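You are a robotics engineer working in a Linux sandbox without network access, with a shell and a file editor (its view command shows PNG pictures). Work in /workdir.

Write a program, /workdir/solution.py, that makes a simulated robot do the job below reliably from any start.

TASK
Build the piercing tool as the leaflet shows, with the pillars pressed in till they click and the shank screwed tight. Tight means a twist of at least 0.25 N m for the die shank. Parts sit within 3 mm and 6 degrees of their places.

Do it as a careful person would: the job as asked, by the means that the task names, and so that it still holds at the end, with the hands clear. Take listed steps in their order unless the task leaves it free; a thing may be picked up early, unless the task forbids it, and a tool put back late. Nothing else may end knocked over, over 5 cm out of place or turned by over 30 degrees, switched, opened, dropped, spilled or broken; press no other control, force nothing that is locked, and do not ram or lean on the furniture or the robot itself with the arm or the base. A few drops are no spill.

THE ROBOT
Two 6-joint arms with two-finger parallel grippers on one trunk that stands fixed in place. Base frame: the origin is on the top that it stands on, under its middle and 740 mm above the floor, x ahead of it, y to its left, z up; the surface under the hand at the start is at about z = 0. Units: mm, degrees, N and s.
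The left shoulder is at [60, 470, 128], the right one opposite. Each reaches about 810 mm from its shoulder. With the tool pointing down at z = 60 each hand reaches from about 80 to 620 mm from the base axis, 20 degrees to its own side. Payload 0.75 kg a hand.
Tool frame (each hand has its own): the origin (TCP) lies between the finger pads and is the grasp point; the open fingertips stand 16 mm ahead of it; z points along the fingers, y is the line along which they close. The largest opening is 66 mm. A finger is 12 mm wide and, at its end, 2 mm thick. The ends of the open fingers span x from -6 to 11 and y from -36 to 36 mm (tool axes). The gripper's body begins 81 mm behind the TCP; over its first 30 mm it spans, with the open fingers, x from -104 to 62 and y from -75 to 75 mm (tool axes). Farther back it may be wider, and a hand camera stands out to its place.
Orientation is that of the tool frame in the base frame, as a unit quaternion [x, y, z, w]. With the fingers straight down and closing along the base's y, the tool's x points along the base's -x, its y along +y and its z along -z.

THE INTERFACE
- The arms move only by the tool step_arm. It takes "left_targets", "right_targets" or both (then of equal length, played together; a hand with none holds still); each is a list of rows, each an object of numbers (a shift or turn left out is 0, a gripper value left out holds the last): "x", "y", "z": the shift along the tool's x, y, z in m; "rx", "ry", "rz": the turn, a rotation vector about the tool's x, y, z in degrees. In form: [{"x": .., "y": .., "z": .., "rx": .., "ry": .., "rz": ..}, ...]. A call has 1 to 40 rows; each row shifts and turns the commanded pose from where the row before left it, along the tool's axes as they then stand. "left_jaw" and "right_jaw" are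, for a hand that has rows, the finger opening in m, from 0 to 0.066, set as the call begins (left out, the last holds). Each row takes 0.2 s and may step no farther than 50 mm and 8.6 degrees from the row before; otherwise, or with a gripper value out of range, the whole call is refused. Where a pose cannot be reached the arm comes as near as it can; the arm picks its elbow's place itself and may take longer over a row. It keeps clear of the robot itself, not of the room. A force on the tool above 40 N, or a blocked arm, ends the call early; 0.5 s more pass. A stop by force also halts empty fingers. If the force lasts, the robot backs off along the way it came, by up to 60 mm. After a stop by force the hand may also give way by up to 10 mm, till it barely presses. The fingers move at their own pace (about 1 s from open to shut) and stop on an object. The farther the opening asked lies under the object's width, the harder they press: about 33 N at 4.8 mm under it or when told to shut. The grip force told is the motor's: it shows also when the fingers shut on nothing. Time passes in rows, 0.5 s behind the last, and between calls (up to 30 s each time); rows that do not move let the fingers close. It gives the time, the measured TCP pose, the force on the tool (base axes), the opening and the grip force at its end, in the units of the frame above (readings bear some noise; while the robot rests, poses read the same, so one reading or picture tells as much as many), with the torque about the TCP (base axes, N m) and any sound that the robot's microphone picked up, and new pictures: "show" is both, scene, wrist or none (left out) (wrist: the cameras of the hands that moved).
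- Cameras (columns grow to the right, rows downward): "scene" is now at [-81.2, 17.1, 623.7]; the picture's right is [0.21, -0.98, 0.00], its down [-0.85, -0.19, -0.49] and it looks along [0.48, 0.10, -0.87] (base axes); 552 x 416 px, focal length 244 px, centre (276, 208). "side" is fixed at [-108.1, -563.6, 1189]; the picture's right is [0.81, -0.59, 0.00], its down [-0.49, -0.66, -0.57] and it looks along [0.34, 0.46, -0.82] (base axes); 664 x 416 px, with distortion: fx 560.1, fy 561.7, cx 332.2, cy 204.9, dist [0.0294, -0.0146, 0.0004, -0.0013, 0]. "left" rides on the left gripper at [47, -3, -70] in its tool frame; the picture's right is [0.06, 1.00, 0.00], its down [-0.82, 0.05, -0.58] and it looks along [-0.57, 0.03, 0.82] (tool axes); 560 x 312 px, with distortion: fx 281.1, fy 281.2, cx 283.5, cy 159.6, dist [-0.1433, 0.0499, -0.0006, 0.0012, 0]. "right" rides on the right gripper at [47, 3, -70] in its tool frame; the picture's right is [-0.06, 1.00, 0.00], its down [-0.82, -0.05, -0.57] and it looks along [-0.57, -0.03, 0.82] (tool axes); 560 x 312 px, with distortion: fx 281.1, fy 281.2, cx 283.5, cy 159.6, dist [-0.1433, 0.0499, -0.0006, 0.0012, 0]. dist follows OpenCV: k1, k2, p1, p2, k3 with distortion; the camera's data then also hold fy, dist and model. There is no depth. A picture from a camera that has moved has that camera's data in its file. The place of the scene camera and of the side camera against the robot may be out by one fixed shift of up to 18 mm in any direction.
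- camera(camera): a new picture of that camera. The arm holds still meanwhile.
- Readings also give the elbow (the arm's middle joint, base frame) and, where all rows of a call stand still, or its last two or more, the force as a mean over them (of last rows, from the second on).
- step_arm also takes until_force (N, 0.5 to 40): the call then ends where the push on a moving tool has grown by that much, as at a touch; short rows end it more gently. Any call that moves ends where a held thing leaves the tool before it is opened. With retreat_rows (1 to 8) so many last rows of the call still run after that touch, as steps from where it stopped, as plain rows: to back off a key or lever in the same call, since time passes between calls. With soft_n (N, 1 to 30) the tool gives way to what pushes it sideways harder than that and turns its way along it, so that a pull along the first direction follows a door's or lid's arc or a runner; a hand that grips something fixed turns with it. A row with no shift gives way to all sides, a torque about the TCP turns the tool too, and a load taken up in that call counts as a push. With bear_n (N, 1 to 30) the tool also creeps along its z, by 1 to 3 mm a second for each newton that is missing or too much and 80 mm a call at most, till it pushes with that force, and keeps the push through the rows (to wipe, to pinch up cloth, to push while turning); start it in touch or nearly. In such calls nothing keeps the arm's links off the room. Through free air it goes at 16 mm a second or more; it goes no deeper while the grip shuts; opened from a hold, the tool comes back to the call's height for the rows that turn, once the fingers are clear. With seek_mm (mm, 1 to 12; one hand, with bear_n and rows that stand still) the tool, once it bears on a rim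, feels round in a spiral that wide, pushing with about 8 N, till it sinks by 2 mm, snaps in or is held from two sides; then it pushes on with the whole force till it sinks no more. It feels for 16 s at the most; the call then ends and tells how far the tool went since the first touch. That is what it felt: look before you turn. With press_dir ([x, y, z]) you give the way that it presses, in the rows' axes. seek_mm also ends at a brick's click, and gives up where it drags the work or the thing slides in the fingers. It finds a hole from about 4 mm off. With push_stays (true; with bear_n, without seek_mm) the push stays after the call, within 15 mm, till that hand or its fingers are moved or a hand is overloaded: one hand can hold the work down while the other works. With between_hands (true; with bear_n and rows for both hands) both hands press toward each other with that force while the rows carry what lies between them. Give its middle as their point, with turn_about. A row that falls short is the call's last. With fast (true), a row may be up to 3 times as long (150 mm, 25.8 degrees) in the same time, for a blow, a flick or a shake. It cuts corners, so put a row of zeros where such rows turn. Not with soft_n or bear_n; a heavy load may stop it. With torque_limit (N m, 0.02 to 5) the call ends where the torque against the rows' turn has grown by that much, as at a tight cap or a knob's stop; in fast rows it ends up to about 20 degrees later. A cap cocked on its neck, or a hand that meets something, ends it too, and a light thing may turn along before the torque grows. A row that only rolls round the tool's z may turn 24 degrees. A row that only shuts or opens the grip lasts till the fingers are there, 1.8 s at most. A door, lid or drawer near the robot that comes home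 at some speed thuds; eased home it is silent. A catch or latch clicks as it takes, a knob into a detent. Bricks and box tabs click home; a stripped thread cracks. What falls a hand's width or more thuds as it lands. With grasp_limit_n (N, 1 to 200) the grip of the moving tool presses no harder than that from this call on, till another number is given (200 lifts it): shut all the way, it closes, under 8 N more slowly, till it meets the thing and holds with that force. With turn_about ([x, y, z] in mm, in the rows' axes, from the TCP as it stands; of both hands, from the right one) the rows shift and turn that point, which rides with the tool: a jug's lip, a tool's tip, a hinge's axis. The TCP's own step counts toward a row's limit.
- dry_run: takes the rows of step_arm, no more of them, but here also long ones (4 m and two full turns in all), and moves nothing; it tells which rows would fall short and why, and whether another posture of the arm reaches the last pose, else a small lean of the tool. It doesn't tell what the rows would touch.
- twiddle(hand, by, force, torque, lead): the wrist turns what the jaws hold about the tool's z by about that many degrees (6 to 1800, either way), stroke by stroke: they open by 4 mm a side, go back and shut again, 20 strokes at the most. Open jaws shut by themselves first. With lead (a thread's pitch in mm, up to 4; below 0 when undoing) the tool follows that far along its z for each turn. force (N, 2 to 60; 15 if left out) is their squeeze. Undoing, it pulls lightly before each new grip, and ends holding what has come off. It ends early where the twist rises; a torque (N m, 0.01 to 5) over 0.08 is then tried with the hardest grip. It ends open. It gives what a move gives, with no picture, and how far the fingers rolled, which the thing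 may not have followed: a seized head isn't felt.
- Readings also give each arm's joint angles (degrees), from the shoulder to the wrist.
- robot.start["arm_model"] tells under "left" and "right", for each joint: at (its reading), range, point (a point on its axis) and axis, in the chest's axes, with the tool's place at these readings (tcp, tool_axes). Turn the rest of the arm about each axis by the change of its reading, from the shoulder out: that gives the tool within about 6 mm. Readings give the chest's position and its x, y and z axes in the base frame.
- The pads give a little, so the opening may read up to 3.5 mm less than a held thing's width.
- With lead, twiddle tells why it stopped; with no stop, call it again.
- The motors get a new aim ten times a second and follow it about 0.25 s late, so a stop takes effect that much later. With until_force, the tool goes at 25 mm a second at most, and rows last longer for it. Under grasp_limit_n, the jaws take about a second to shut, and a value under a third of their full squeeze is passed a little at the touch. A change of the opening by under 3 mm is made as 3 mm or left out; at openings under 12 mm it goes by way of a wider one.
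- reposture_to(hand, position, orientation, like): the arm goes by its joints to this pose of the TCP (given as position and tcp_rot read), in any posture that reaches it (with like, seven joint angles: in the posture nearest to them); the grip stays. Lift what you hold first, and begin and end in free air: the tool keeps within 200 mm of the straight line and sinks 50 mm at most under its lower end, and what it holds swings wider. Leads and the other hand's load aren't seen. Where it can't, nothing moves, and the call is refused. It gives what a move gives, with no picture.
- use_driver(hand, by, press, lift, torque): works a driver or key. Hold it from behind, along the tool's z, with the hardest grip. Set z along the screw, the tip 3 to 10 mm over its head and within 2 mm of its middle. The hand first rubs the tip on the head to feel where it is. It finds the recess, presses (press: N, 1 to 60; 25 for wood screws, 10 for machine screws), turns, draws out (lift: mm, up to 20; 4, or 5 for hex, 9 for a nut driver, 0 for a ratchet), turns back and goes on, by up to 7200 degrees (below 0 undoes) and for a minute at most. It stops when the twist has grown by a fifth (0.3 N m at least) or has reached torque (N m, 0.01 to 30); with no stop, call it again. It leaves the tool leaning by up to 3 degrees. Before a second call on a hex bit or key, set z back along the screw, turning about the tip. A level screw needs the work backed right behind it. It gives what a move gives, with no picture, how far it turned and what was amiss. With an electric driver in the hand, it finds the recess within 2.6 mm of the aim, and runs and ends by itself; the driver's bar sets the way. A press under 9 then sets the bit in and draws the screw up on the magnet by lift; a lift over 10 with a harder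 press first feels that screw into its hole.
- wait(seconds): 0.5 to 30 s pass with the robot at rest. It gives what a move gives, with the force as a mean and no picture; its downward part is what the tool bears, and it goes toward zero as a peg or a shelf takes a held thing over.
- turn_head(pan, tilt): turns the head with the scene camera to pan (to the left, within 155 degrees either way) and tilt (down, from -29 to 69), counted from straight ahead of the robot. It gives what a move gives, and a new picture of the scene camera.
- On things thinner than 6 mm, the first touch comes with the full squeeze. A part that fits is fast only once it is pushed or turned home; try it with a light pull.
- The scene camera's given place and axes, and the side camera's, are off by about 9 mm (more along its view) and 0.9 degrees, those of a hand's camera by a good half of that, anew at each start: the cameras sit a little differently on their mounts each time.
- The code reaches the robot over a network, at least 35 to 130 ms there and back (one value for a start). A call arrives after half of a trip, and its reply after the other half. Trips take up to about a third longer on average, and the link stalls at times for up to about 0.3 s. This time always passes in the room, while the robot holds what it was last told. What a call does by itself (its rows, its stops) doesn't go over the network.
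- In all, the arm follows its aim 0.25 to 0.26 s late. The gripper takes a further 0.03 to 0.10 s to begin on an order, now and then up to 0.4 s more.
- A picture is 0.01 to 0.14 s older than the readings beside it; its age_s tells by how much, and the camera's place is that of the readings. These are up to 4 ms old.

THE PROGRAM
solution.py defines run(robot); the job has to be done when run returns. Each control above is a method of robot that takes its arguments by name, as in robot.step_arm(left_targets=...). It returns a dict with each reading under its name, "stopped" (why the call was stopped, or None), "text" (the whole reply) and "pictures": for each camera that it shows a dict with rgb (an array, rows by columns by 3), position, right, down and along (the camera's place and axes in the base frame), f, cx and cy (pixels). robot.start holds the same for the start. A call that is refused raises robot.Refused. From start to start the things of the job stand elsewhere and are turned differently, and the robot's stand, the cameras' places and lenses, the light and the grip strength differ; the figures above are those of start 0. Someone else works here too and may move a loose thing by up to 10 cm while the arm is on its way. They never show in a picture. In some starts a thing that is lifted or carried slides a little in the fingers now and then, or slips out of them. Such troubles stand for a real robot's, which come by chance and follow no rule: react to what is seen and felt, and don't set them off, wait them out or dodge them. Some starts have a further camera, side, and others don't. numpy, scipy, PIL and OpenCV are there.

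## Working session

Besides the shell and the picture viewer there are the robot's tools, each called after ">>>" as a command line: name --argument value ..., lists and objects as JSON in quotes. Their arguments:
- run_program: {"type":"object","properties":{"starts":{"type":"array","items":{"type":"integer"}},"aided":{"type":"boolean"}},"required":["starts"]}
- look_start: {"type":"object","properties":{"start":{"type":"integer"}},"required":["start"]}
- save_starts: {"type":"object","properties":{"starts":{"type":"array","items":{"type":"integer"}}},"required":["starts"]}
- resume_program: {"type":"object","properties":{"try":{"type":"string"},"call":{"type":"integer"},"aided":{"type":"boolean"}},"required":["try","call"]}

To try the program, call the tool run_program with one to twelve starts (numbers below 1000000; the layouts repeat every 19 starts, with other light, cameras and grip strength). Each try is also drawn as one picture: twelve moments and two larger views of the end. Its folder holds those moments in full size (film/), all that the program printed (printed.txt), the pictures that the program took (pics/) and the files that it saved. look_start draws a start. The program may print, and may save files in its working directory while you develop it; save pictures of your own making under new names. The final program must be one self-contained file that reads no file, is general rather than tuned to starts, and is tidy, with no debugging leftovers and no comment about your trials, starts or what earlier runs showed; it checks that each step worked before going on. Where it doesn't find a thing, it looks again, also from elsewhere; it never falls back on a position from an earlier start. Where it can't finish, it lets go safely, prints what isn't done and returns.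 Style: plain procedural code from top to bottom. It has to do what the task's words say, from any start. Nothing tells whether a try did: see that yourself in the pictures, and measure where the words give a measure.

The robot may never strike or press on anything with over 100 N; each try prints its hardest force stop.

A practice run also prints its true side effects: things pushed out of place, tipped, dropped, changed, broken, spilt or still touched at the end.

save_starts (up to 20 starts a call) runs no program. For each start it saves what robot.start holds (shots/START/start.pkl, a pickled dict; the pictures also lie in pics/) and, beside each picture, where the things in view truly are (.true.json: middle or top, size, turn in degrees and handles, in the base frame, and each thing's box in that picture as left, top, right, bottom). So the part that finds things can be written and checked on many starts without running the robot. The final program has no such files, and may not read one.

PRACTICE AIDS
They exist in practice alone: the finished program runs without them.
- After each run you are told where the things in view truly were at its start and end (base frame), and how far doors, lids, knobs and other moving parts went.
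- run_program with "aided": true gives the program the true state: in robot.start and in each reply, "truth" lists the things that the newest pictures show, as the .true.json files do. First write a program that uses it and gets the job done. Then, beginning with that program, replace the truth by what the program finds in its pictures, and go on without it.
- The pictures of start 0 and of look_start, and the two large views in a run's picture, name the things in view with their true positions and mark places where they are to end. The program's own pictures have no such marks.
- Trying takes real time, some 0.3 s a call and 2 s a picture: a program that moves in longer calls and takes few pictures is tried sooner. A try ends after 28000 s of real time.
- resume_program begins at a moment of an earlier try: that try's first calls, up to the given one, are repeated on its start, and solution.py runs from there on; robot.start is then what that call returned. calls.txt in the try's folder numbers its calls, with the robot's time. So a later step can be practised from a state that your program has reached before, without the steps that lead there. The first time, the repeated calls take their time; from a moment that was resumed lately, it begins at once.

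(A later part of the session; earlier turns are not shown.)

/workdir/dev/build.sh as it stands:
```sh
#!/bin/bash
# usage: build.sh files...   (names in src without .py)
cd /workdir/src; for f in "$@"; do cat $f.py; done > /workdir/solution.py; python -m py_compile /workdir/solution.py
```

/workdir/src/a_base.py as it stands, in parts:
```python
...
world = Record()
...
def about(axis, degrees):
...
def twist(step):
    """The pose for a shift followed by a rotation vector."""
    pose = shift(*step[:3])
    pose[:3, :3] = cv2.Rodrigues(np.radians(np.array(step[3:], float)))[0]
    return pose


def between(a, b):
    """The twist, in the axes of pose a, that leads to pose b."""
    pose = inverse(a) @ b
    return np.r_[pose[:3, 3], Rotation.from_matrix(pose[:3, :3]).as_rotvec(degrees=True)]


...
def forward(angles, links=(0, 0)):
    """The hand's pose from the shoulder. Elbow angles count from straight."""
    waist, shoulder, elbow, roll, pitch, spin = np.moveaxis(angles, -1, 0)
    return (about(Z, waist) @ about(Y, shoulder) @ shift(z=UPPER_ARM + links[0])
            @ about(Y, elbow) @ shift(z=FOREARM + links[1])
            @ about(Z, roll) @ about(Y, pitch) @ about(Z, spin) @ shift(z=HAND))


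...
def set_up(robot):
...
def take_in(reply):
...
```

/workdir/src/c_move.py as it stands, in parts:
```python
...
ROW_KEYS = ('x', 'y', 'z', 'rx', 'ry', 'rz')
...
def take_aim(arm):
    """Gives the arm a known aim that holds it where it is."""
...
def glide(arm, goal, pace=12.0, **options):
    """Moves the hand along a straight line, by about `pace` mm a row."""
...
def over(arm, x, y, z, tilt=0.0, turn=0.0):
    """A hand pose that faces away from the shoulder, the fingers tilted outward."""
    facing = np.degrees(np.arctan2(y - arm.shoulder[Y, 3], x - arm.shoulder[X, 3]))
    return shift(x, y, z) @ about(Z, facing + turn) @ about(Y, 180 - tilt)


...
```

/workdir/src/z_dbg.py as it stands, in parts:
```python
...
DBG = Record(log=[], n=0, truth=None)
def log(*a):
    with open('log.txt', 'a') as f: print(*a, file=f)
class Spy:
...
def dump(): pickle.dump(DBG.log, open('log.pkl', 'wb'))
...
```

```bash
cd /workdir; cat > dev/h2.py <<'E'
import sys,pickle
import numpy as np, cv2
exec(open('/workdir/src/a_base.py').read())
np.set_printoptions(suppress=True,precision=2,linewidth=200,floatmode='fixed',sign=' ')
s=int(sys.argv[1])
L=[e for e in pickle.load(open(f'/workdir/runs/013_start{s}/log.pkl','rb')) if 'joint' in e]
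R=about(Z,L[0]['q'][0])[:3,:3]
for j in map(int,sys.argv[2:]):
    E=[e for e in L if e['joint']==j]; print('joint',j)
    P0=np.array(E[0]['r']['right_position']);E0=np.array(E[0]['r']['right_elbow'])
    for e in E:
        r=e['r']
        print('%5.2f'%(e['aim'][j]-E[0]['aim'][j]),'cmd',(forward(e['aim'])[:3,3]-forward(E[0]['aim'])[:3,3])@R,'tcp',(r['right_position']-P0)@R,'elb',(r['right_elbow']-E0)@R,'q',e['q']-E[0]['q'],np.array(r['right_wrist_force'])@R)
print(L[3]['r']['text'])
E
python dev/h2.py 0 4 3; python dev/h2.py 2 4 | head -34
```

```text
joint 4
 0.00 cmd [ 0.00  0.00  0.00] tcp [ 0.00  0.00  0.00] elb [ 0.00  0.00  0.00] q [ 0.00  0.00  0.00  0.00  0.00  0.00] [ 0.20 -0.40  2.20]
 0.07 cmd [-0.24  0.00 -0.00] tcp [-0.14 -0.02 -0.10] elb [ 0.00  0.00  0.00] q [-0.00 -0.02  0.05  0.00 -0.03 -0.00] [-0.10 -0.30  2.20]
 0.14 cmd [-0.49  0.00 -0.00] tcp [-0.08  0.06 -0.20] elb [ 0.00  0.00  0.00] q [ 0.01 -0.01  0.05  0.00 -0.04  0.01] [-0.22  0.54  0.60]
 0.21 cmd [-0.73  0.00 -0.00] tcp [-0.22  0.04 -0.40] elb [ 0.00  0.00  0.00] q [ 0.04  0.07 -0.02 -0.07  0.09  0.06] [ 0.60 -0.20  0.60]
 0.28 cmd [-0.98  0.00 -0.01] tcp [-2.30  0.09 -1.30] elb [ 0.14  0.02 -0.90] q [-0.13  0.19 -0.00  0.29  0.68 -0.70] [-1.90  0.79 -0.90]
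 0.35 cmd [-1.22  0.00 -0.01] tcp [-2.22  0.03 -1.40] elb [ 0.94 -0.58 -0.80] q [-0.14  0.21 -0.01  0.29  0.67 -0.71] [-2.46  0.21  0.20]
 0.28 cmd [-0.98  0.00 -0.01] tcp [-2.22  0.03 -1.50] elb [ 0.94 -0.58 -0.80] q [-0.14  0.22  0.00  0.29  0.65 -0.71] [-1.44  0.57 -0.60]
 0.21 cmd [-0.73  0.00 -0.00] tcp [-2.18  0.25 -2.70] elb [ 1.52  0.37 -1.10] q [-0.07  0.37  0.03  0.21  0.62 -0.73] [-1.72  0.03 -1.00]
 0.14 cmd [-0.49  0.00 -0.00] tcp [-1.04 -0.22 -2.80] elb [ 1.52  0.37 -1.10] q [-0.14  0.35  0.08  0.21  0.23 -0.80] [ 0.38  0.84  0.40]
 0.07 cmd [-0.24  0.00 -0.00] tcp [-1.04 -0.22 -2.80] elb [ 1.52  0.37 -1.10] q [-0.14  0.35  0.08  0.21  0.23 -0.80] [ 0.34  1.12  1.10]
 0.00 cmd [ 0.00  0.00  0.00] tcp [-1.04 -0.22 -2.90] elb [ 1.52  0.37 -1.10] q [-0.14  0.35  0.09  0.21  0.21 -0.80] [-0.48  0.36  0.90]
-0.07 cmd [ 0.24 -0.00  0.00] tcp [-0.52 -0.36 -2.90] elb [ 1.52  0.37 -1.10] q [-0.14  0.38  0.05  0.18  0.12 -0.80] [ 1.14  0.02 -0.20]
-0.14 cmd [ 0.49 -0.00  0.00] tcp [-0.52 -0.36 -3.00] elb [ 2.64 -0.47 -1.00] q [-0.14  0.38  0.07  0.18  0.10 -0.80] [ 0.34 -0.38  0.30]
-0.21 cmd [ 0.73 -0.00  0.01] tcp [-0.52 -0.36 -3.10] elb [ 2.64 -0.47 -1.00] q [-0.14  0.39  0.08  0.18  0.08 -0.80] [-0.12 -0.66  0.40]
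-0.28 cmd [ 0.98 -0.00  0.01] tcp [-0.58 -0.44 -3.10] elb [ 2.64 -0.47 -1.00] q [-0.15  0.38  0.09  0.18  0.08 -0.81] [-0.12 -0.66  0.70]
-0.21 cmd [ 0.73 -0.00  0.01] tcp [-0.58 -0.44 -3.20] elb [ 2.64 -0.47 -1.00] q [-0.15  0.38  0.11  0.18  0.06 -0.81] [ 0.72 -0.04  1.00]
-0.14 cmd [ 0.49 -0.00  0.00] tcp [-0.66 -0.38 -3.20] elb [ 2.64 -0.47 -1.00] q [-0.14  0.37  0.13  0.18  0.05 -0.80] [ 0.26  0.18  0.50]
-0.07 cmd [ 0.24 -0.00  0.00] tcp [-0.66 -0.38 -3.20] elb [ 2.64 -0.47 -1.00] q [-0.14  0.37  0.13  0.18  0.05 -0.80] [-1.20 -0.11 -0.50]
 0.00 cmd [ 0.00  0.00  0.00] tcp [-0.66 -0.38 -3.30] elb [ 2.64 -0.47 -1.00] q [-0.14  0.37  0.14  0.18  0.03 -0.80] [ 0.32 -0.24 -0.40]
 0.07 cmd [-0.24  0.00 -0.00] tcp [-0.66 -0.38 -3.30] elb [ 2.64 -0.47 -1.00] q [-0.14  0.37  0.14  0.18  0.03 -0.80] [ 0.49 -1.36 -0.70]
 0.14 cmd [-0.49  0.00 -0.00] tcp [-0.72 -0.46 -3.30] elb [ 2.64 -0.47 -1.00] q [-0.15  0.36  0.16  0.18  0.03 -0.81] [ 0.80  0.90  0.90]
 0.21 cmd [-0.73  0.00 -0.00] tcp [-0.74 -0.32 -3.20] elb [ 2.64 -0.47 -1.00] q [-0.13  0.35  0.15  0.18  0.05 -0.79] [ 0.64  0.02  0.40]
 0.28 cmd [-0.98  0.00 -0.01] tcp [-0.74 -0.32 -3.20] elb [ 2.64 -0.47 -1.00] q [-0.13  0.35  0.15  0.18  0.05 -0.79] [ 1.66  0.39  1.10]
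 0.35 cmd [-1.22  0.00 -0.01] tcp [-0.88 -0.34 -3.30] elb [ 2.64 -0.47 -1.00] q [-0.15  0.40  0.10  0.21  0.15 -0.82] [ 1.34 -0.37  1.20]
 0.28 cmd [-0.98  0.00 -0.01] tcp [-1.02 -0.36 -3.40] elb [ 2.64 -0.47 -1.00] q [-0.16  0.38  0.15  0.21  0.13 -0.82] [ 1.70  0.11  0.40]
 0.21 cmd [-0.73  0.00 -0.00] tcp [-1.02 -0.36 -3.50] elb [ 2.64 -0.47 -1.00] q [-0.16  0.38  0.17  0.21  0.11 -0.82] [ 1.26  0.69 -0.70]
 0.14 cmd [-0.49  0.00 -0.00] tcp [-1.16 -0.38 -3.60] elb [ 2.64 -0.47 -1.00] q [-0.16  0.36  0.21  0.21  0.08 -0.82] [ 1.10  0.30  0.60]
 0.07 cmd [-0.24  0.00 -0.00] tcp [-1.16 -0.38 -3.60] elb [ 2.64 -0.47 -1.00] q [-0.16  0.36  0.21  0.21  0.08 -0.82] [ 0.00  0.00  0.00]
 0.00 cmd [ 0.00  0.00  0.00] tcp [-1.16 -0.38 -3.70] elb [ 2.64 -0.47 -1.00] q [-0.16  0.37  0.23  0.21  0.06 -0.83] [-0.12 -0.66  0.70]
-0.07 cmd [ 0.24 -0.00  0.00] tcp [-1.16 -0.38 -3.70] elb [ 2.64 -0.47 -1.00] q [-0.16  0.37  0.23  0.21  0.06 -0.83] [-0.18 -0.24  0.60]
-0.07 cmd [ 0.24 -0.00  0.00] tcp [-1.16 -0.38 -3.70] elb [ 2.64 -0.47 -1.00] q [-0.16  0.37  0.23  0.21  0.06 -0.83] [-0.00  0.50  0.30]
-0.07 cmd [ 0.24 -0.00  0.00] tcp [-1.14 -0.52 -3.70] elb [ 2.64 -0.47 -1.00] q [-0.18  0.37  0.22  0.21  0.06 -0.84] [ 0.26  0.18  0.00]
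joint 3
 0.00 cmd [ 0.00  0.00  0.00] tcp [ 0.00  0.00  0.00] elb [ 0.00  0.00  0.00] q [ 0.00  0.00  0.00  0.00  0.00  0.00] [ 0.22 -0.04 -0.60]
 0.08 cmd [ 0.00  0.27  0.00] tcp [ 0.00  0.00  0.00] elb [ 0.00  0.00  0.00] q [ 0.00  0.00  0.00  0.00  0.00  0.00] [-0.36  0.02  0.30]
 0.16 cmd [ 0.00  0.54  0.00] tcp [ 0.00  0.00  0.00] elb [ 0.00  0.00  0.00] q [ 0.00  0.00  0.00  0.00  0.00  0.00] [-1.30 -0.91  0.10]
 0.24 cmd [ 0.00  0.82  0.01] tcp [ 0.00  0.00 -0.10] elb [ 0.00  0.00  0.00] q [ 0.00  0.00  0.01  0.00 -0.02 -0.00] [-1.36  0.01  1.20]
 0.32 cmd [ 0.01  1.09  0.01] tcp [ 0.56  1.08  0.10] elb [ 0.00  0.00  0.00] q [ 0.06 -0.02  0.00  0.19 -0.17  0.13] [ 1.14  0.02  1.10]
 0.40 cmd [ 0.01  1.36  0.01] tcp [ 0.56  1.08  0.00] elb [ 0.00  0.00  0.00] q [ 0.06 -0.01  0.02  0.19 -0.19  0.27] [ 0.70 -0.40  0.10]
 0.32 cmd [ 0.01  1.09  0.01] tcp [ 0.34  1.12  0.00] elb [ 0.00  0.00  0.00] q [ 0.05  0.02 -0.02  0.23 -0.07  0.25] [-1.04  0.28 -0.80]
 0.24 cmd [ 0.00  0.82  0.01] tcp [-0.19  1.26  0.10] elb [ 0.00  0.00  0.00] q [-0.00 -0.04  0.03  0.37  0.01  0.17] [-1.14 -0.52  0.00]
 0.16 cmd [ 0.00  0.54  0.00] tcp [-0.11  1.20  0.10] elb [ 0.00  0.00  0.00] q [-0.01 -0.02  0.01  0.37  0.01  0.16] [-0.66  0.12 -1.00]
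 0.08 cmd [ 0.00  0.27  0.00] tcp [-0.11  1.20  0.10] elb [ 0.00  0.00  0.00] q [-0.01 -0.02  0.01  0.37  0.01  0.16] [-0.90  0.80 -0.30]
 0.00 cmd [ 0.00  0.00  0.00] tcp [-0.11  1.20  0.20] elb [ 0.00  0.00  0.00] q [-0.01 -0.03 -0.00  0.37  0.03  0.16] [-0.80  0.10 -0.20]
-0.08 cmd [-0.00 -0.27 -0.00] tcp [-0.28 -0.54  0.10] elb [ 0.00  0.00  0.00] q [-0.02 -0.03  0.03 -0.11  0.04  0.11] [ 0.28  0.04 -0.50]
-0.16 cmd [-0.00 -0.54 -0.00] tcp [-0.14 -0.52  0.10] elb [ 0.00  0.00  0.00] q [-0.00 -0.08  0.09 -0.15 -0.08  0.14] [ 0.06 -0.42 -0.30]
-0.24 cmd [-0.00 -0.82 -0.00] tcp [-0.28 -0.54  0.10] elb [ 0.00  0.00  0.00] q [-0.01 -0.10  0.12 -0.15 -0.09  0.14] [ 1.15 -1.48 -0.30]
-0.32 cmd [-0.00 -1.09 -0.00] tcp [ 0.30 -0.60  0.00] elb [ 0.00  0.00  0.00] q [ 0.06 -0.04  0.05 -0.29 -0.16  0.23] [ 0.88 -0.16 -0.50]
-0.24 cmd [-0.00 -0.82 -0.00] tcp [ 0.22 -0.54  0.00] elb [ 0.00  0.00  0.00] q [ 0.07 -0.05  0.07 -0.29 -0.17  0.24] [-0.52  0.14  0.00]
-0.16 cmd [-0.00 -0.54 -0.00] tcp [ 0.22 -0.54  0.00] elb [ 0.00  0.00  0.00] q [ 0.07 -0.05  0.07 -0.29 -0.17  0.24] [ 0.14  0.02 -0.30]
-0.08 cmd [-0.00 -0.27 -0.00] tcp [ 0.30 -0.60 -0.10] elb [ 0.00  0.00  0.00] q [ 0.06 -0.04  0.07 -0.29 -0.18  0.23] [ 0.22 -0.54  0.10]
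 0.00 cmd [ 0.00  0.00  0.00] tcp [ 0.22 -0.54 -0.10] elb [ 0.00  0.00  0.00] q [ 0.07 -0.05  0.09 -0.29 -0.19  0.24] [ 1.66  0.89  0.00]
 0.08 cmd [ 0.00  0.27  0.00] tcp [ 0.22 -0.54 -0.10] elb [ 0.00  0.00  0.00] q [ 0.07 -0.05  0.09 -0.29 -0.19  0.24] [ 0.78  0.54  0.20]
 0.16 cmd [ 0.00  0.54  0.00] tcp [ 1.00  0.50 -0.40] elb [ 0.00  0.00  0.00] q [-0.00  0.02  0.06  0.15 -0.36  0.07] [ 2.00  0.51  0.90]
 0.24 cmd [ 0.00  0.82  0.01] tcp [ 1.00  0.50 -0.40] elb [ 0.00  0.00  0.00] q [-0.00  0.02  0.06  0.15 -0.36  0.07] [ 0.66 -0.62  0.00]
 0.32 cmd [ 0.01  1.09  0.01] tcp [ 0.86  0.48 -0.50] elb [ 0.00  0.00  0.00] q [-0.00 -0.01  0.10  0.15 -0.39  0.07] [ 0.68  0.24 -0.10]
 0.40 cmd [ 0.01  1.36  0.01] tcp [ 0.86  0.48 -0.50] elb [ 0.00  0.00  0.00] q [-0.00 -0.01  0.10  0.15 -0.39  0.07] [-0.00  0.50  0.00]
 0.32 cmd [ 0.01  1.09  0.01] tcp [ 0.78  0.54 -0.50] elb [ 0.00  0.00  0.00] q [ 0.00 -0.02  0.13  0.15 -0.39  0.08] [ 0.44  0.42 -0.90]
 0.24 cmd [ 0.00  0.82  0.01] tcp [ 0.64  0.52 -0.50] elb [ 0.00  0.00  0.00] q [ 0.00 -0.05  0.16  0.15 -0.40  0.07] [-0.48  0.36  0.10]
 0.16 cmd [ 0.00  0.54  0.00] tcp [ 0.22  0.46 -0.40] elb [ 0.00  0.00  0.00] q [ 0.03 -0.04  0.13  0.08 -0.24  0.12] [-0.72 -0.46  0.20]
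 0.08 cmd [ 0.00  0.27  0.00] tcp [ 0.44  0.42 -0.40] elb [ 0.00  0.00  0.00] q [ 0.02  0.01  0.07  0.08 -0.22  0.11] [ 0.92  0.56  0.10]
 0.00 cmd [ 0.00  0.00  0.00] tcp [ 0.44  0.42 -0.50] elb [ 0.00  0.00  0.00] q [ 0.02  0.01  0.08  0.08 -0.24  0.11] [ 0.66  0.38 -0.10]
-0.08 cmd [-0.00 -0.27 -0.00] tcp [ 0.30  0.40 -0.50] elb [ 0.00  0.00  0.00] q [ 0.02 -0.02  0.12  0.08 -0.25  0.11] [ 1.02  0.86  0.60]
-0.08 cmd [-0.00 -0.27 -0.00] tcp [ 0.24  0.32 -0.50] elb [ 0.00  0.00  0.00] q [ 0.01 -0.03  0.14  0.08 -0.25  0.24] [ 0.36 -1.02  0.50]
-0.08 cmd [-0.00 -0.27 -0.00] tcp [ 0.18  0.24 -0.60] elb [ 0.00  0.00  0.00] q [-0.00 -0.03  0.16  0.08 -0.27  0.23] [-0.12 -0.66  1.00]
time: 11.3
left_position: [333.9, 112.0, 214.4]
left_tcp_rot: [0.004, 1.0, 0.01, -0.008]
left_wrist_force: [-0.7, 0.9, -0.1]
left_moment: [0.04, 0.0, -0.01]
left_grip_width: 66.1
left_finger_force: 0.0
left_joint angles: [52.5, 19.6, 0.0, 65.9, 0.1, 95.9, 52.1]
left_elbow: [155.0, 344.9, 391.2]
right_position: [379.9, -231.5, 148.3]
right_tcp_rot: [-0.316, 0.949, 0.0, -0.002]
right_wrist_force: [0.6, 0.2, 0.6]
right_moment: [-0.04, 0.04, 0.0]
right_grip_width: 66.1
right_finger_force: 0.1
right_joint angles: [36.7, 9.3, 0.0, 93.6, 0.1, 77.4, -0.3]
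right_elbow: [145.9, -406.2, 414.9]
right joints allow a turn about the tool's z of: [170.0, -170.0]
chest position: [0.2, 0.0, 127.9]
chest axes: [[1.0, 0.0, 0.0], [0.0, 1.0, 0.0], [0.0, 0.0, 1.0]]
head pan, tilt: [12.2, 60.9]
joint 4
 0.00 cmd [ 0.00  0.00  0.00] tcp [ 0.00  0.00  0.00] elb [ 0.00  0.00  0.00] q [ 0.00  0.00  0.00  0.00  0.00  0.00] [ 1.60  0.30  1.50]
 0.07 cmd [-0.24  0.00 -0.00] tcp [-0.14 -0.02 -0.40] elb [ 0.00  0.00  0.00] q [-0.00 -0.03  0.13 -0.00 -0.10 -0.00] [ 1.90  0.20  1.10]
 0.14 cmd [-0.49  0.00 -0.01] tcp [-0.26 -0.18 -0.90] elb [ 0.00  0.00  0.00] q [-0.02 -0.06  0.27 -0.00 -0.21 -0.02] [ 1.38 -0.16  1.50]
 0.21 cmd [-0.73  0.00 -0.01] tcp [-1.20 -0.10 -3.30] elb [ 0.00  0.00  0.00] q [ 0.00 -0.05  0.71 -0.04 -0.41  0.00] [ 0.52  0.36 -0.20]
 0.28 cmd [-0.98  0.00 -0.01] tcp [-1.26 -0.18 -3.40] elb [ 0.00  0.00  0.00] q [-0.01 -0.06  0.75 -0.04 -0.44 -0.00] [ 0.32 -0.24  0.70]
 0.35 cmd [-1.22  0.00 -0.01] tcp [-1.26 -0.18 -3.50] elb [ 0.00  0.00  0.00] q [-0.02  0.03  0.62 -0.00 -0.29 -0.02] [ 0.22  0.46  0.00]
 0.28 cmd [-0.98  0.00 -0.01] tcp [-1.32 -0.26 -3.50] elb [ 0.00  0.00  0.00] q [-0.03  0.02  0.64 -0.00 -0.30 -0.03] [-0.22 -0.46  0.70]
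 0.21 cmd [-0.73  0.00 -0.01] tcp [-1.32 -0.26 -3.60] elb [ 0.00  0.00  0.00] q [-0.03  0.02  0.66 -0.00 -0.32 -0.03] [-0.26 -0.18 -0.20]
 0.14 cmd [-0.49  0.00 -0.01] tcp [-1.38 -0.34 -3.60] elb [ 0.00  0.00  0.00] q [-0.04  0.00  0.68 -0.00 -0.33 -0.04] [-0.88  0.66  0.10]
 0.07 cmd [-0.24  0.00 -0.00] tcp [-1.38 -0.34 -3.70] elb [ 0.00  0.00  0.00] q [-0.04  0.01  0.70 -0.00 -0.34 -0.04] [-3.16  0.61  0.60]
 0.00 cmd [ 0.00  0.00  0.00] tcp [-1.30 -0.40 -3.70] elb [ 0.00  0.00  0.00] q [-0.05  0.02  0.67 -0.00 -0.33 -0.05] [-1.86  0.02 -0.70]
-0.07 cmd [ 0.24 -0.00  0.00] tcp [-1.52 -0.36 -3.70] elb [ 0.00  0.00  0.00] q [-0.06  0.06  0.61  0.03 -0.20 -0.06] [-3.00  0.49 -1.70]
-0.14 cmd [ 0.49 -0.00  0.01] tcp [-1.44 -0.42 -3.70] elb [ 0.00  0.00  0.00] q [-0.06  0.08  0.57  0.03 -0.18 -0.06] [-3.80 -0.41 -0.70]
-0.21 cmd [ 0.73 -0.00  0.01] tcp [-1.22 -0.46 -3.60] elb [ 0.90 -0.80  0.00] q [-0.07  0.13  0.47  0.03 -0.13 -0.07] [-5.06 -0.09 -0.80]
-0.28 cmd [ 0.98 -0.00  0.01] tcp [-1.00 -0.50 -3.50] elb [ 0.90 -0.80  0.00] q [-0.07  0.19  0.36  0.03 -0.07 -0.07] [-4.06 -0.09 -0.80]
-0.21 cmd [ 0.73 -0.00  0.01] tcp [-0.92 -0.56 -3.40] elb [ 0.90 -0.80  0.00] q [-0.08  0.21  0.31  0.03 -0.04 -0.08] [-4.36  0.01 -1.50]
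-0.14 cmd [ 0.49 -0.00  0.01] tcp [-0.78 -0.54 -3.70] elb [ 0.90 -0.80  0.00] q [-0.08  0.24  0.30  0.03 -0.08 -0.08] [-1.96  0.22 -0.60]
-0.07 cmd [ 0.24 -0.00  0.00] tcp [-0.78 -0.54 -3.70] elb [ 0.90 -0.80  0.00] q [-0.08  0.24  0.30  0.03 -0.08 -0.08] [-1.84 -0.12  0.30]
 0.00 cmd [ 0.00  0.00  0.00] tcp [-0.70 -0.60 -3.70] elb [ 0.90 -0.80  0.00] q [-0.08  0.26  0.27  0.03 -0.06 -0.08] [-1.46 -0.28  0.60]
 0.07 cmd [-0.24  0.00 -0.00] tcp [-0.70 -0.60 -3.70] elb [ 0.80 -0.60 -1.00] q [-0.08  0.26  0.27  0.03 -0.06 -0.08] [ 0.28 -0.46 -0.10]
 0.14 cmd [-0.49  0.00 -0.01] tcp [-0.70 -0.60 -3.80] elb [ 0.80 -0.60 -1.00] q [-0.08  0.26  0.29  0.03 -0.08 -0.08] [ 0.48  0.14  1.00]
 0.21 cmd [-0.73  0.00 -0.01] tcp [-0.70 -0.60 -3.80] elb [ 0.80 -0.60 -1.00] q [-0.08  0.26  0.29  0.03 -0.08 -0.08] [ 0.72 -0.54  0.30]
 0.28 cmd [-0.98  0.00 -0.01] tcp [-0.76 -0.68 -3.90] elb [ 0.80 -0.60 -1.00] q [-0.09  0.25  0.33  0.03 -0.11 -0.09] [ 0.14  0.52  1.20]
 0.35 cmd [-1.22  0.00 -0.01] tcp [-0.76 -0.68 -4.00] elb [ 0.80 -0.60 -1.00] q [-0.09  0.25  0.35  0.03 -0.13 -0.09] [ 2.26  0.19  1.90]
 0.28 cmd [-0.98  0.00 -0.01] tcp [-0.62 -0.66 -4.10] elb [ 0.80 -0.60 -1.00] q [-0.09  0.28  0.31  0.03 -0.12 -0.09] [ 0.28  1.54  0.50]
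 0.21 cmd [-0.73  0.00 -0.01] tcp [-0.68 -0.74 -4.10] elb [ 0.80 -0.60 -1.00] q [-0.10  0.27  0.33  0.03 -0.13 -0.10] [ 1.28  0.04  0.60]
 0.14 cmd [-0.49  0.00 -0.01] tcp [-0.68 -0.74 -4.20] elb [ 0.80 -0.60 -1.00] q [-0.10  0.27  0.35  0.03 -0.15 -0.10] [ 1.02 -0.14  0.50]
 0.07 cmd [-0.24  0.00 -0.00] tcp [-0.68 -0.74 -4.10] elb [ 0.80 -0.60 -1.00] q [-0.08  0.18  0.49 -0.00 -0.30 -0.08] [ 2.44 -0.07  0.30]
 0.00 cmd [ 0.00  0.00  0.00] tcp [-0.68 -0.74 -4.20] elb [ 0.80 -0.60 -1.00] q [-0.08  0.18  0.50 -0.00 -0.32 -0.08] [ 2.52  0.37 -0.10]
-0.07 cmd [ 0.24 -0.00  0.00] tcp [-0.82 -0.76 -4.30] elb [ 0.80 -0.60 -1.00] q [-0.09  0.15  0.58 -0.00 -0.36 -0.09] [-1.44  0.08 -0.40]
-0.07 cmd [ 0.24 -0.00  0.00] tcp [-0.68 -0.74 -4.40] elb [ 0.80 -0.60 -1.00] q [-0.08  0.18  0.54 -0.00 -0.36 -0.08] [-0.98  0.86 -0.50]
-0.07 cmd [ 0.24 -0.00  0.00] tcp [-0.68 -0.74 -4.40] elb [ 0.80 -0.60 -1.00] q [-0.08  0.18  0.54 -0.00 -0.36 -0.08] [-1.12 -0.16  0.10]
time: 11.7
```

```bash
cd /workdir; cat > src/t2.py <<'E'
def run(robot):
    try:
        set_up(Spy(robot))
        arm = world.arms[1]
        take_aim(arm)
        for z, pace in ((150, 20), (130, 3)):
            glide(arm, over(arm, 440, -380, z, 0, 10), pace, rest=3)
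        def rows(tag, *rs):
            take_in(world.robot.step_arm(right_targets=list(rs) + [{}], show='wrist'))
            DBG.log[-1].update(tag=tag, pic=world.reply['pictures']['right'], q=arm.angles)
        rows('0', {})
        rows('0', {}, {}, {}, {})
        for s in (1, -1):
            for i in range(10): rows('spin%+d' % s, dict(rz=0.2 * s))
        for s in (1, -1):
            for i in range(14): rows('y%+d' % s, dict(y=0.0004 * s))
        for i in range(14): rows('x', dict(x=0.0004))
        for i in range(8):
            rows('back', *([dict(z=-0.01, rx=1)] * 3 + [{}] + [dict(z=0.01 / 2, rx=0)] * 0 + [dict(zip(ROW_KEYS, (between(twist([0, 0, -10, 1, 0, 0]), np.eye(4)) / [1000, 1000, 1000, 1, 1, 1]).tolist()))] * 3 + [{}] * 2))
        for i in range(6): rows('still', {}, {}, {})
    finally:
        dump()
E
dev/build.sh a_base b_see c_move d_plan z_dbg t2
```

```text
(no output)
```

>>> run_program --starts '[0,1]'

```text
start 0: the program ran to its end; ended at 98 s after 81 calls; force stops 0; side effects: none; picture: runs/014_start0/film.png
truly, at the start (base frame, mm): die shoe middle [358.0, 71.0, 12.0], turned -94.0 degrees; die block middle [142.0, 210.0, 8.0], turned -36.0 degrees; stripper bridge middle [462.0, 282.0, 9.0], turned -111.0 degrees; punch plate middle [204.0, -118.0, 17.0], turned 91.0 degrees; dowel pin middle [354.0, -63.0, 31.0], turned -93.0 degrees; die button middle [375.0, 265.0, 11.0], turned -149.0 degrees; die spring middle [250.0, 112.0, 20.0], turned -110.0 degrees; pillar bush middle [469.0, -263.0, 12.0], turned 47.0 degrees; piercing punch middle [259.0, -99.0, 19.0], turned 97.0 degrees; dowel pin middle [352.0, -109.0, 31.0], turned -93.0 degrees; die button middle [402.0, -205.0, 11.0],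 turned -166.0 degrees; die spring middle [238.0, 202.0, 20.0], turned 84.0 degrees; pillar bush middle [483.0, 6.0, 12.0], turned 105.0 degrees; piercing punch middle [499.0, 104.0, 19.0], turned -38.0 degrees; die shank middle [228.0, 466.0, 21.0], turned -21.0 degrees; guide pillar middle [402.0, -65.0, 56.0], turned -93.0 degrees
truly, at the end (base frame, mm): die shoe middle [358.0, 71.0, 12.0], turned -94.0 degrees; die block middle [142.0, 210.0, 8.0], turned -36.0 degrees; stripper bridge middle [462.0, 282.0, 9.0], turned -111.0 degrees; punch plate middle [204.0, -118.0, 17.0], turned 91.0 degrees; dowel pin middle [354.0, -63.0, 31.0], turned -93.0 degrees; die button middle [375.0, 265.0, 11.0], turned -149.0 degrees; die spring middle [250.0, 112.0, 20.0], turned -110.0 degrees; pillar bush middle [469.0, -263.0, 12.0], turned 47.0 degrees; piercing punch middle [259.0, -99.0, 19.0], turned 97.0 degrees; dowel pin middle [352.0, -109.0, 31.0], turned -93.0 degrees; die button middle [402.0, -205.0, 11.0], turned -166.0 degrees; die spring middle [238.0, 202.0, 20.0], turned 84.0 degrees; pillar bush middle [483.0, 6.0, 12.0], turned 105.0 degrees; piercing punch middle [499.0, 104.0, 19.0], turned -38.0 degrees; die shank middle [228.0, 466.0, 21.0], turned -21.0 degrees; guide pillar middle [402.0, -65.0, 56.0], turned -93.0 degrees

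start 1: the program ran to its end; ended at 103 s after 81 calls; force stops 0; side effects: none; picture: runs/014_start1/film.png
truly, at the start (base frame, mm): die shoe middle [346.0, 1.0, 12.0], turned -88.0 degrees; die block middle [161.0, 123.0, 8.0], turned -164.0 degrees; stripper bridge middle [225.0, 262.0, 9.0], turned -165.0 degrees; punch plate middle [166.0, -123.0, 17.0], turned 11.0 degrees; dowel pin middle [423.0, -127.0, 31.0], turned -90.0 degrees; die button middle [517.0, 290.0, 11.0], turned -136.0 degrees; die spring middle [353.0, 234.0, 20.0], turned 152.0 degrees; pillar bush middle [492.0, -2.0, 12.0], turned 127.0 degrees; piercing punch middle [278.0, -115.0, 19.0], turned 3.0 degrees; dowel pin middle [423.0, -173.0, 31.0], turned -90.0 degrees; die button middle [322.0, 187.0, 11.0], turned -76.0 degrees; die spring middle [444.0, 284.0, 20.0], turned -63.0 degrees; pillar bush middle [339.0, -286.0, 12.0], turned 162.0 degrees; piercing punch middle [317.0, -199.0, 19.0], turned -150.0 degrees; die shank middle [263.0, 413.0, 21.0], turned -102.0 degrees; guide pillar middle [471.0, -127.0, 56.0], turned -90.0 degrees
truly, at the end (base frame, mm): die shoe middle [346.0, 1.0, 12.0], turned -88.0 degrees; die block middle [161.0, 123.0, 8.0], turned -164.0 degrees; stripper bridge middle [225.0, 262.0, 9.0], turned -165.0 degrees; punch plate middle [166.0, -123.0, 17.0], turned 11.0 degrees; dowel pin middle [423.0, -127.0, 31.0], turned -90.0 degrees; die button middle [517.0, 290.0, 11.0], turned -136.0 degrees; die spring middle [353.0, 234.0, 20.0], turned 152.0 degrees; pillar bush middle [492.0, -2.0, 12.0], turned 127.0 degrees; piercing punch middle [278.0, -115.0, 19.0], turned 3.0 degrees; dowel pin middle [423.0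, -173.0, 31.0], turned -90.0 degrees; die button middle [322.0, 187.0, 11.0], turned -76.0 degrees; die spring middle [444.0, 284.0, 20.0], turned -63.0 degrees; pillar bush middle [339.0, -286.0, 12.0], turned 162.0 degrees; piercing punch middle [317.0, -199.0, 19.0], turned -150.0 degrees; die shank middle [263.0, 413.0, 21.0], turned -102.0 degrees; guide pillar middle [471.0, -127.0, 56.0], turned -90.0 degrees
```

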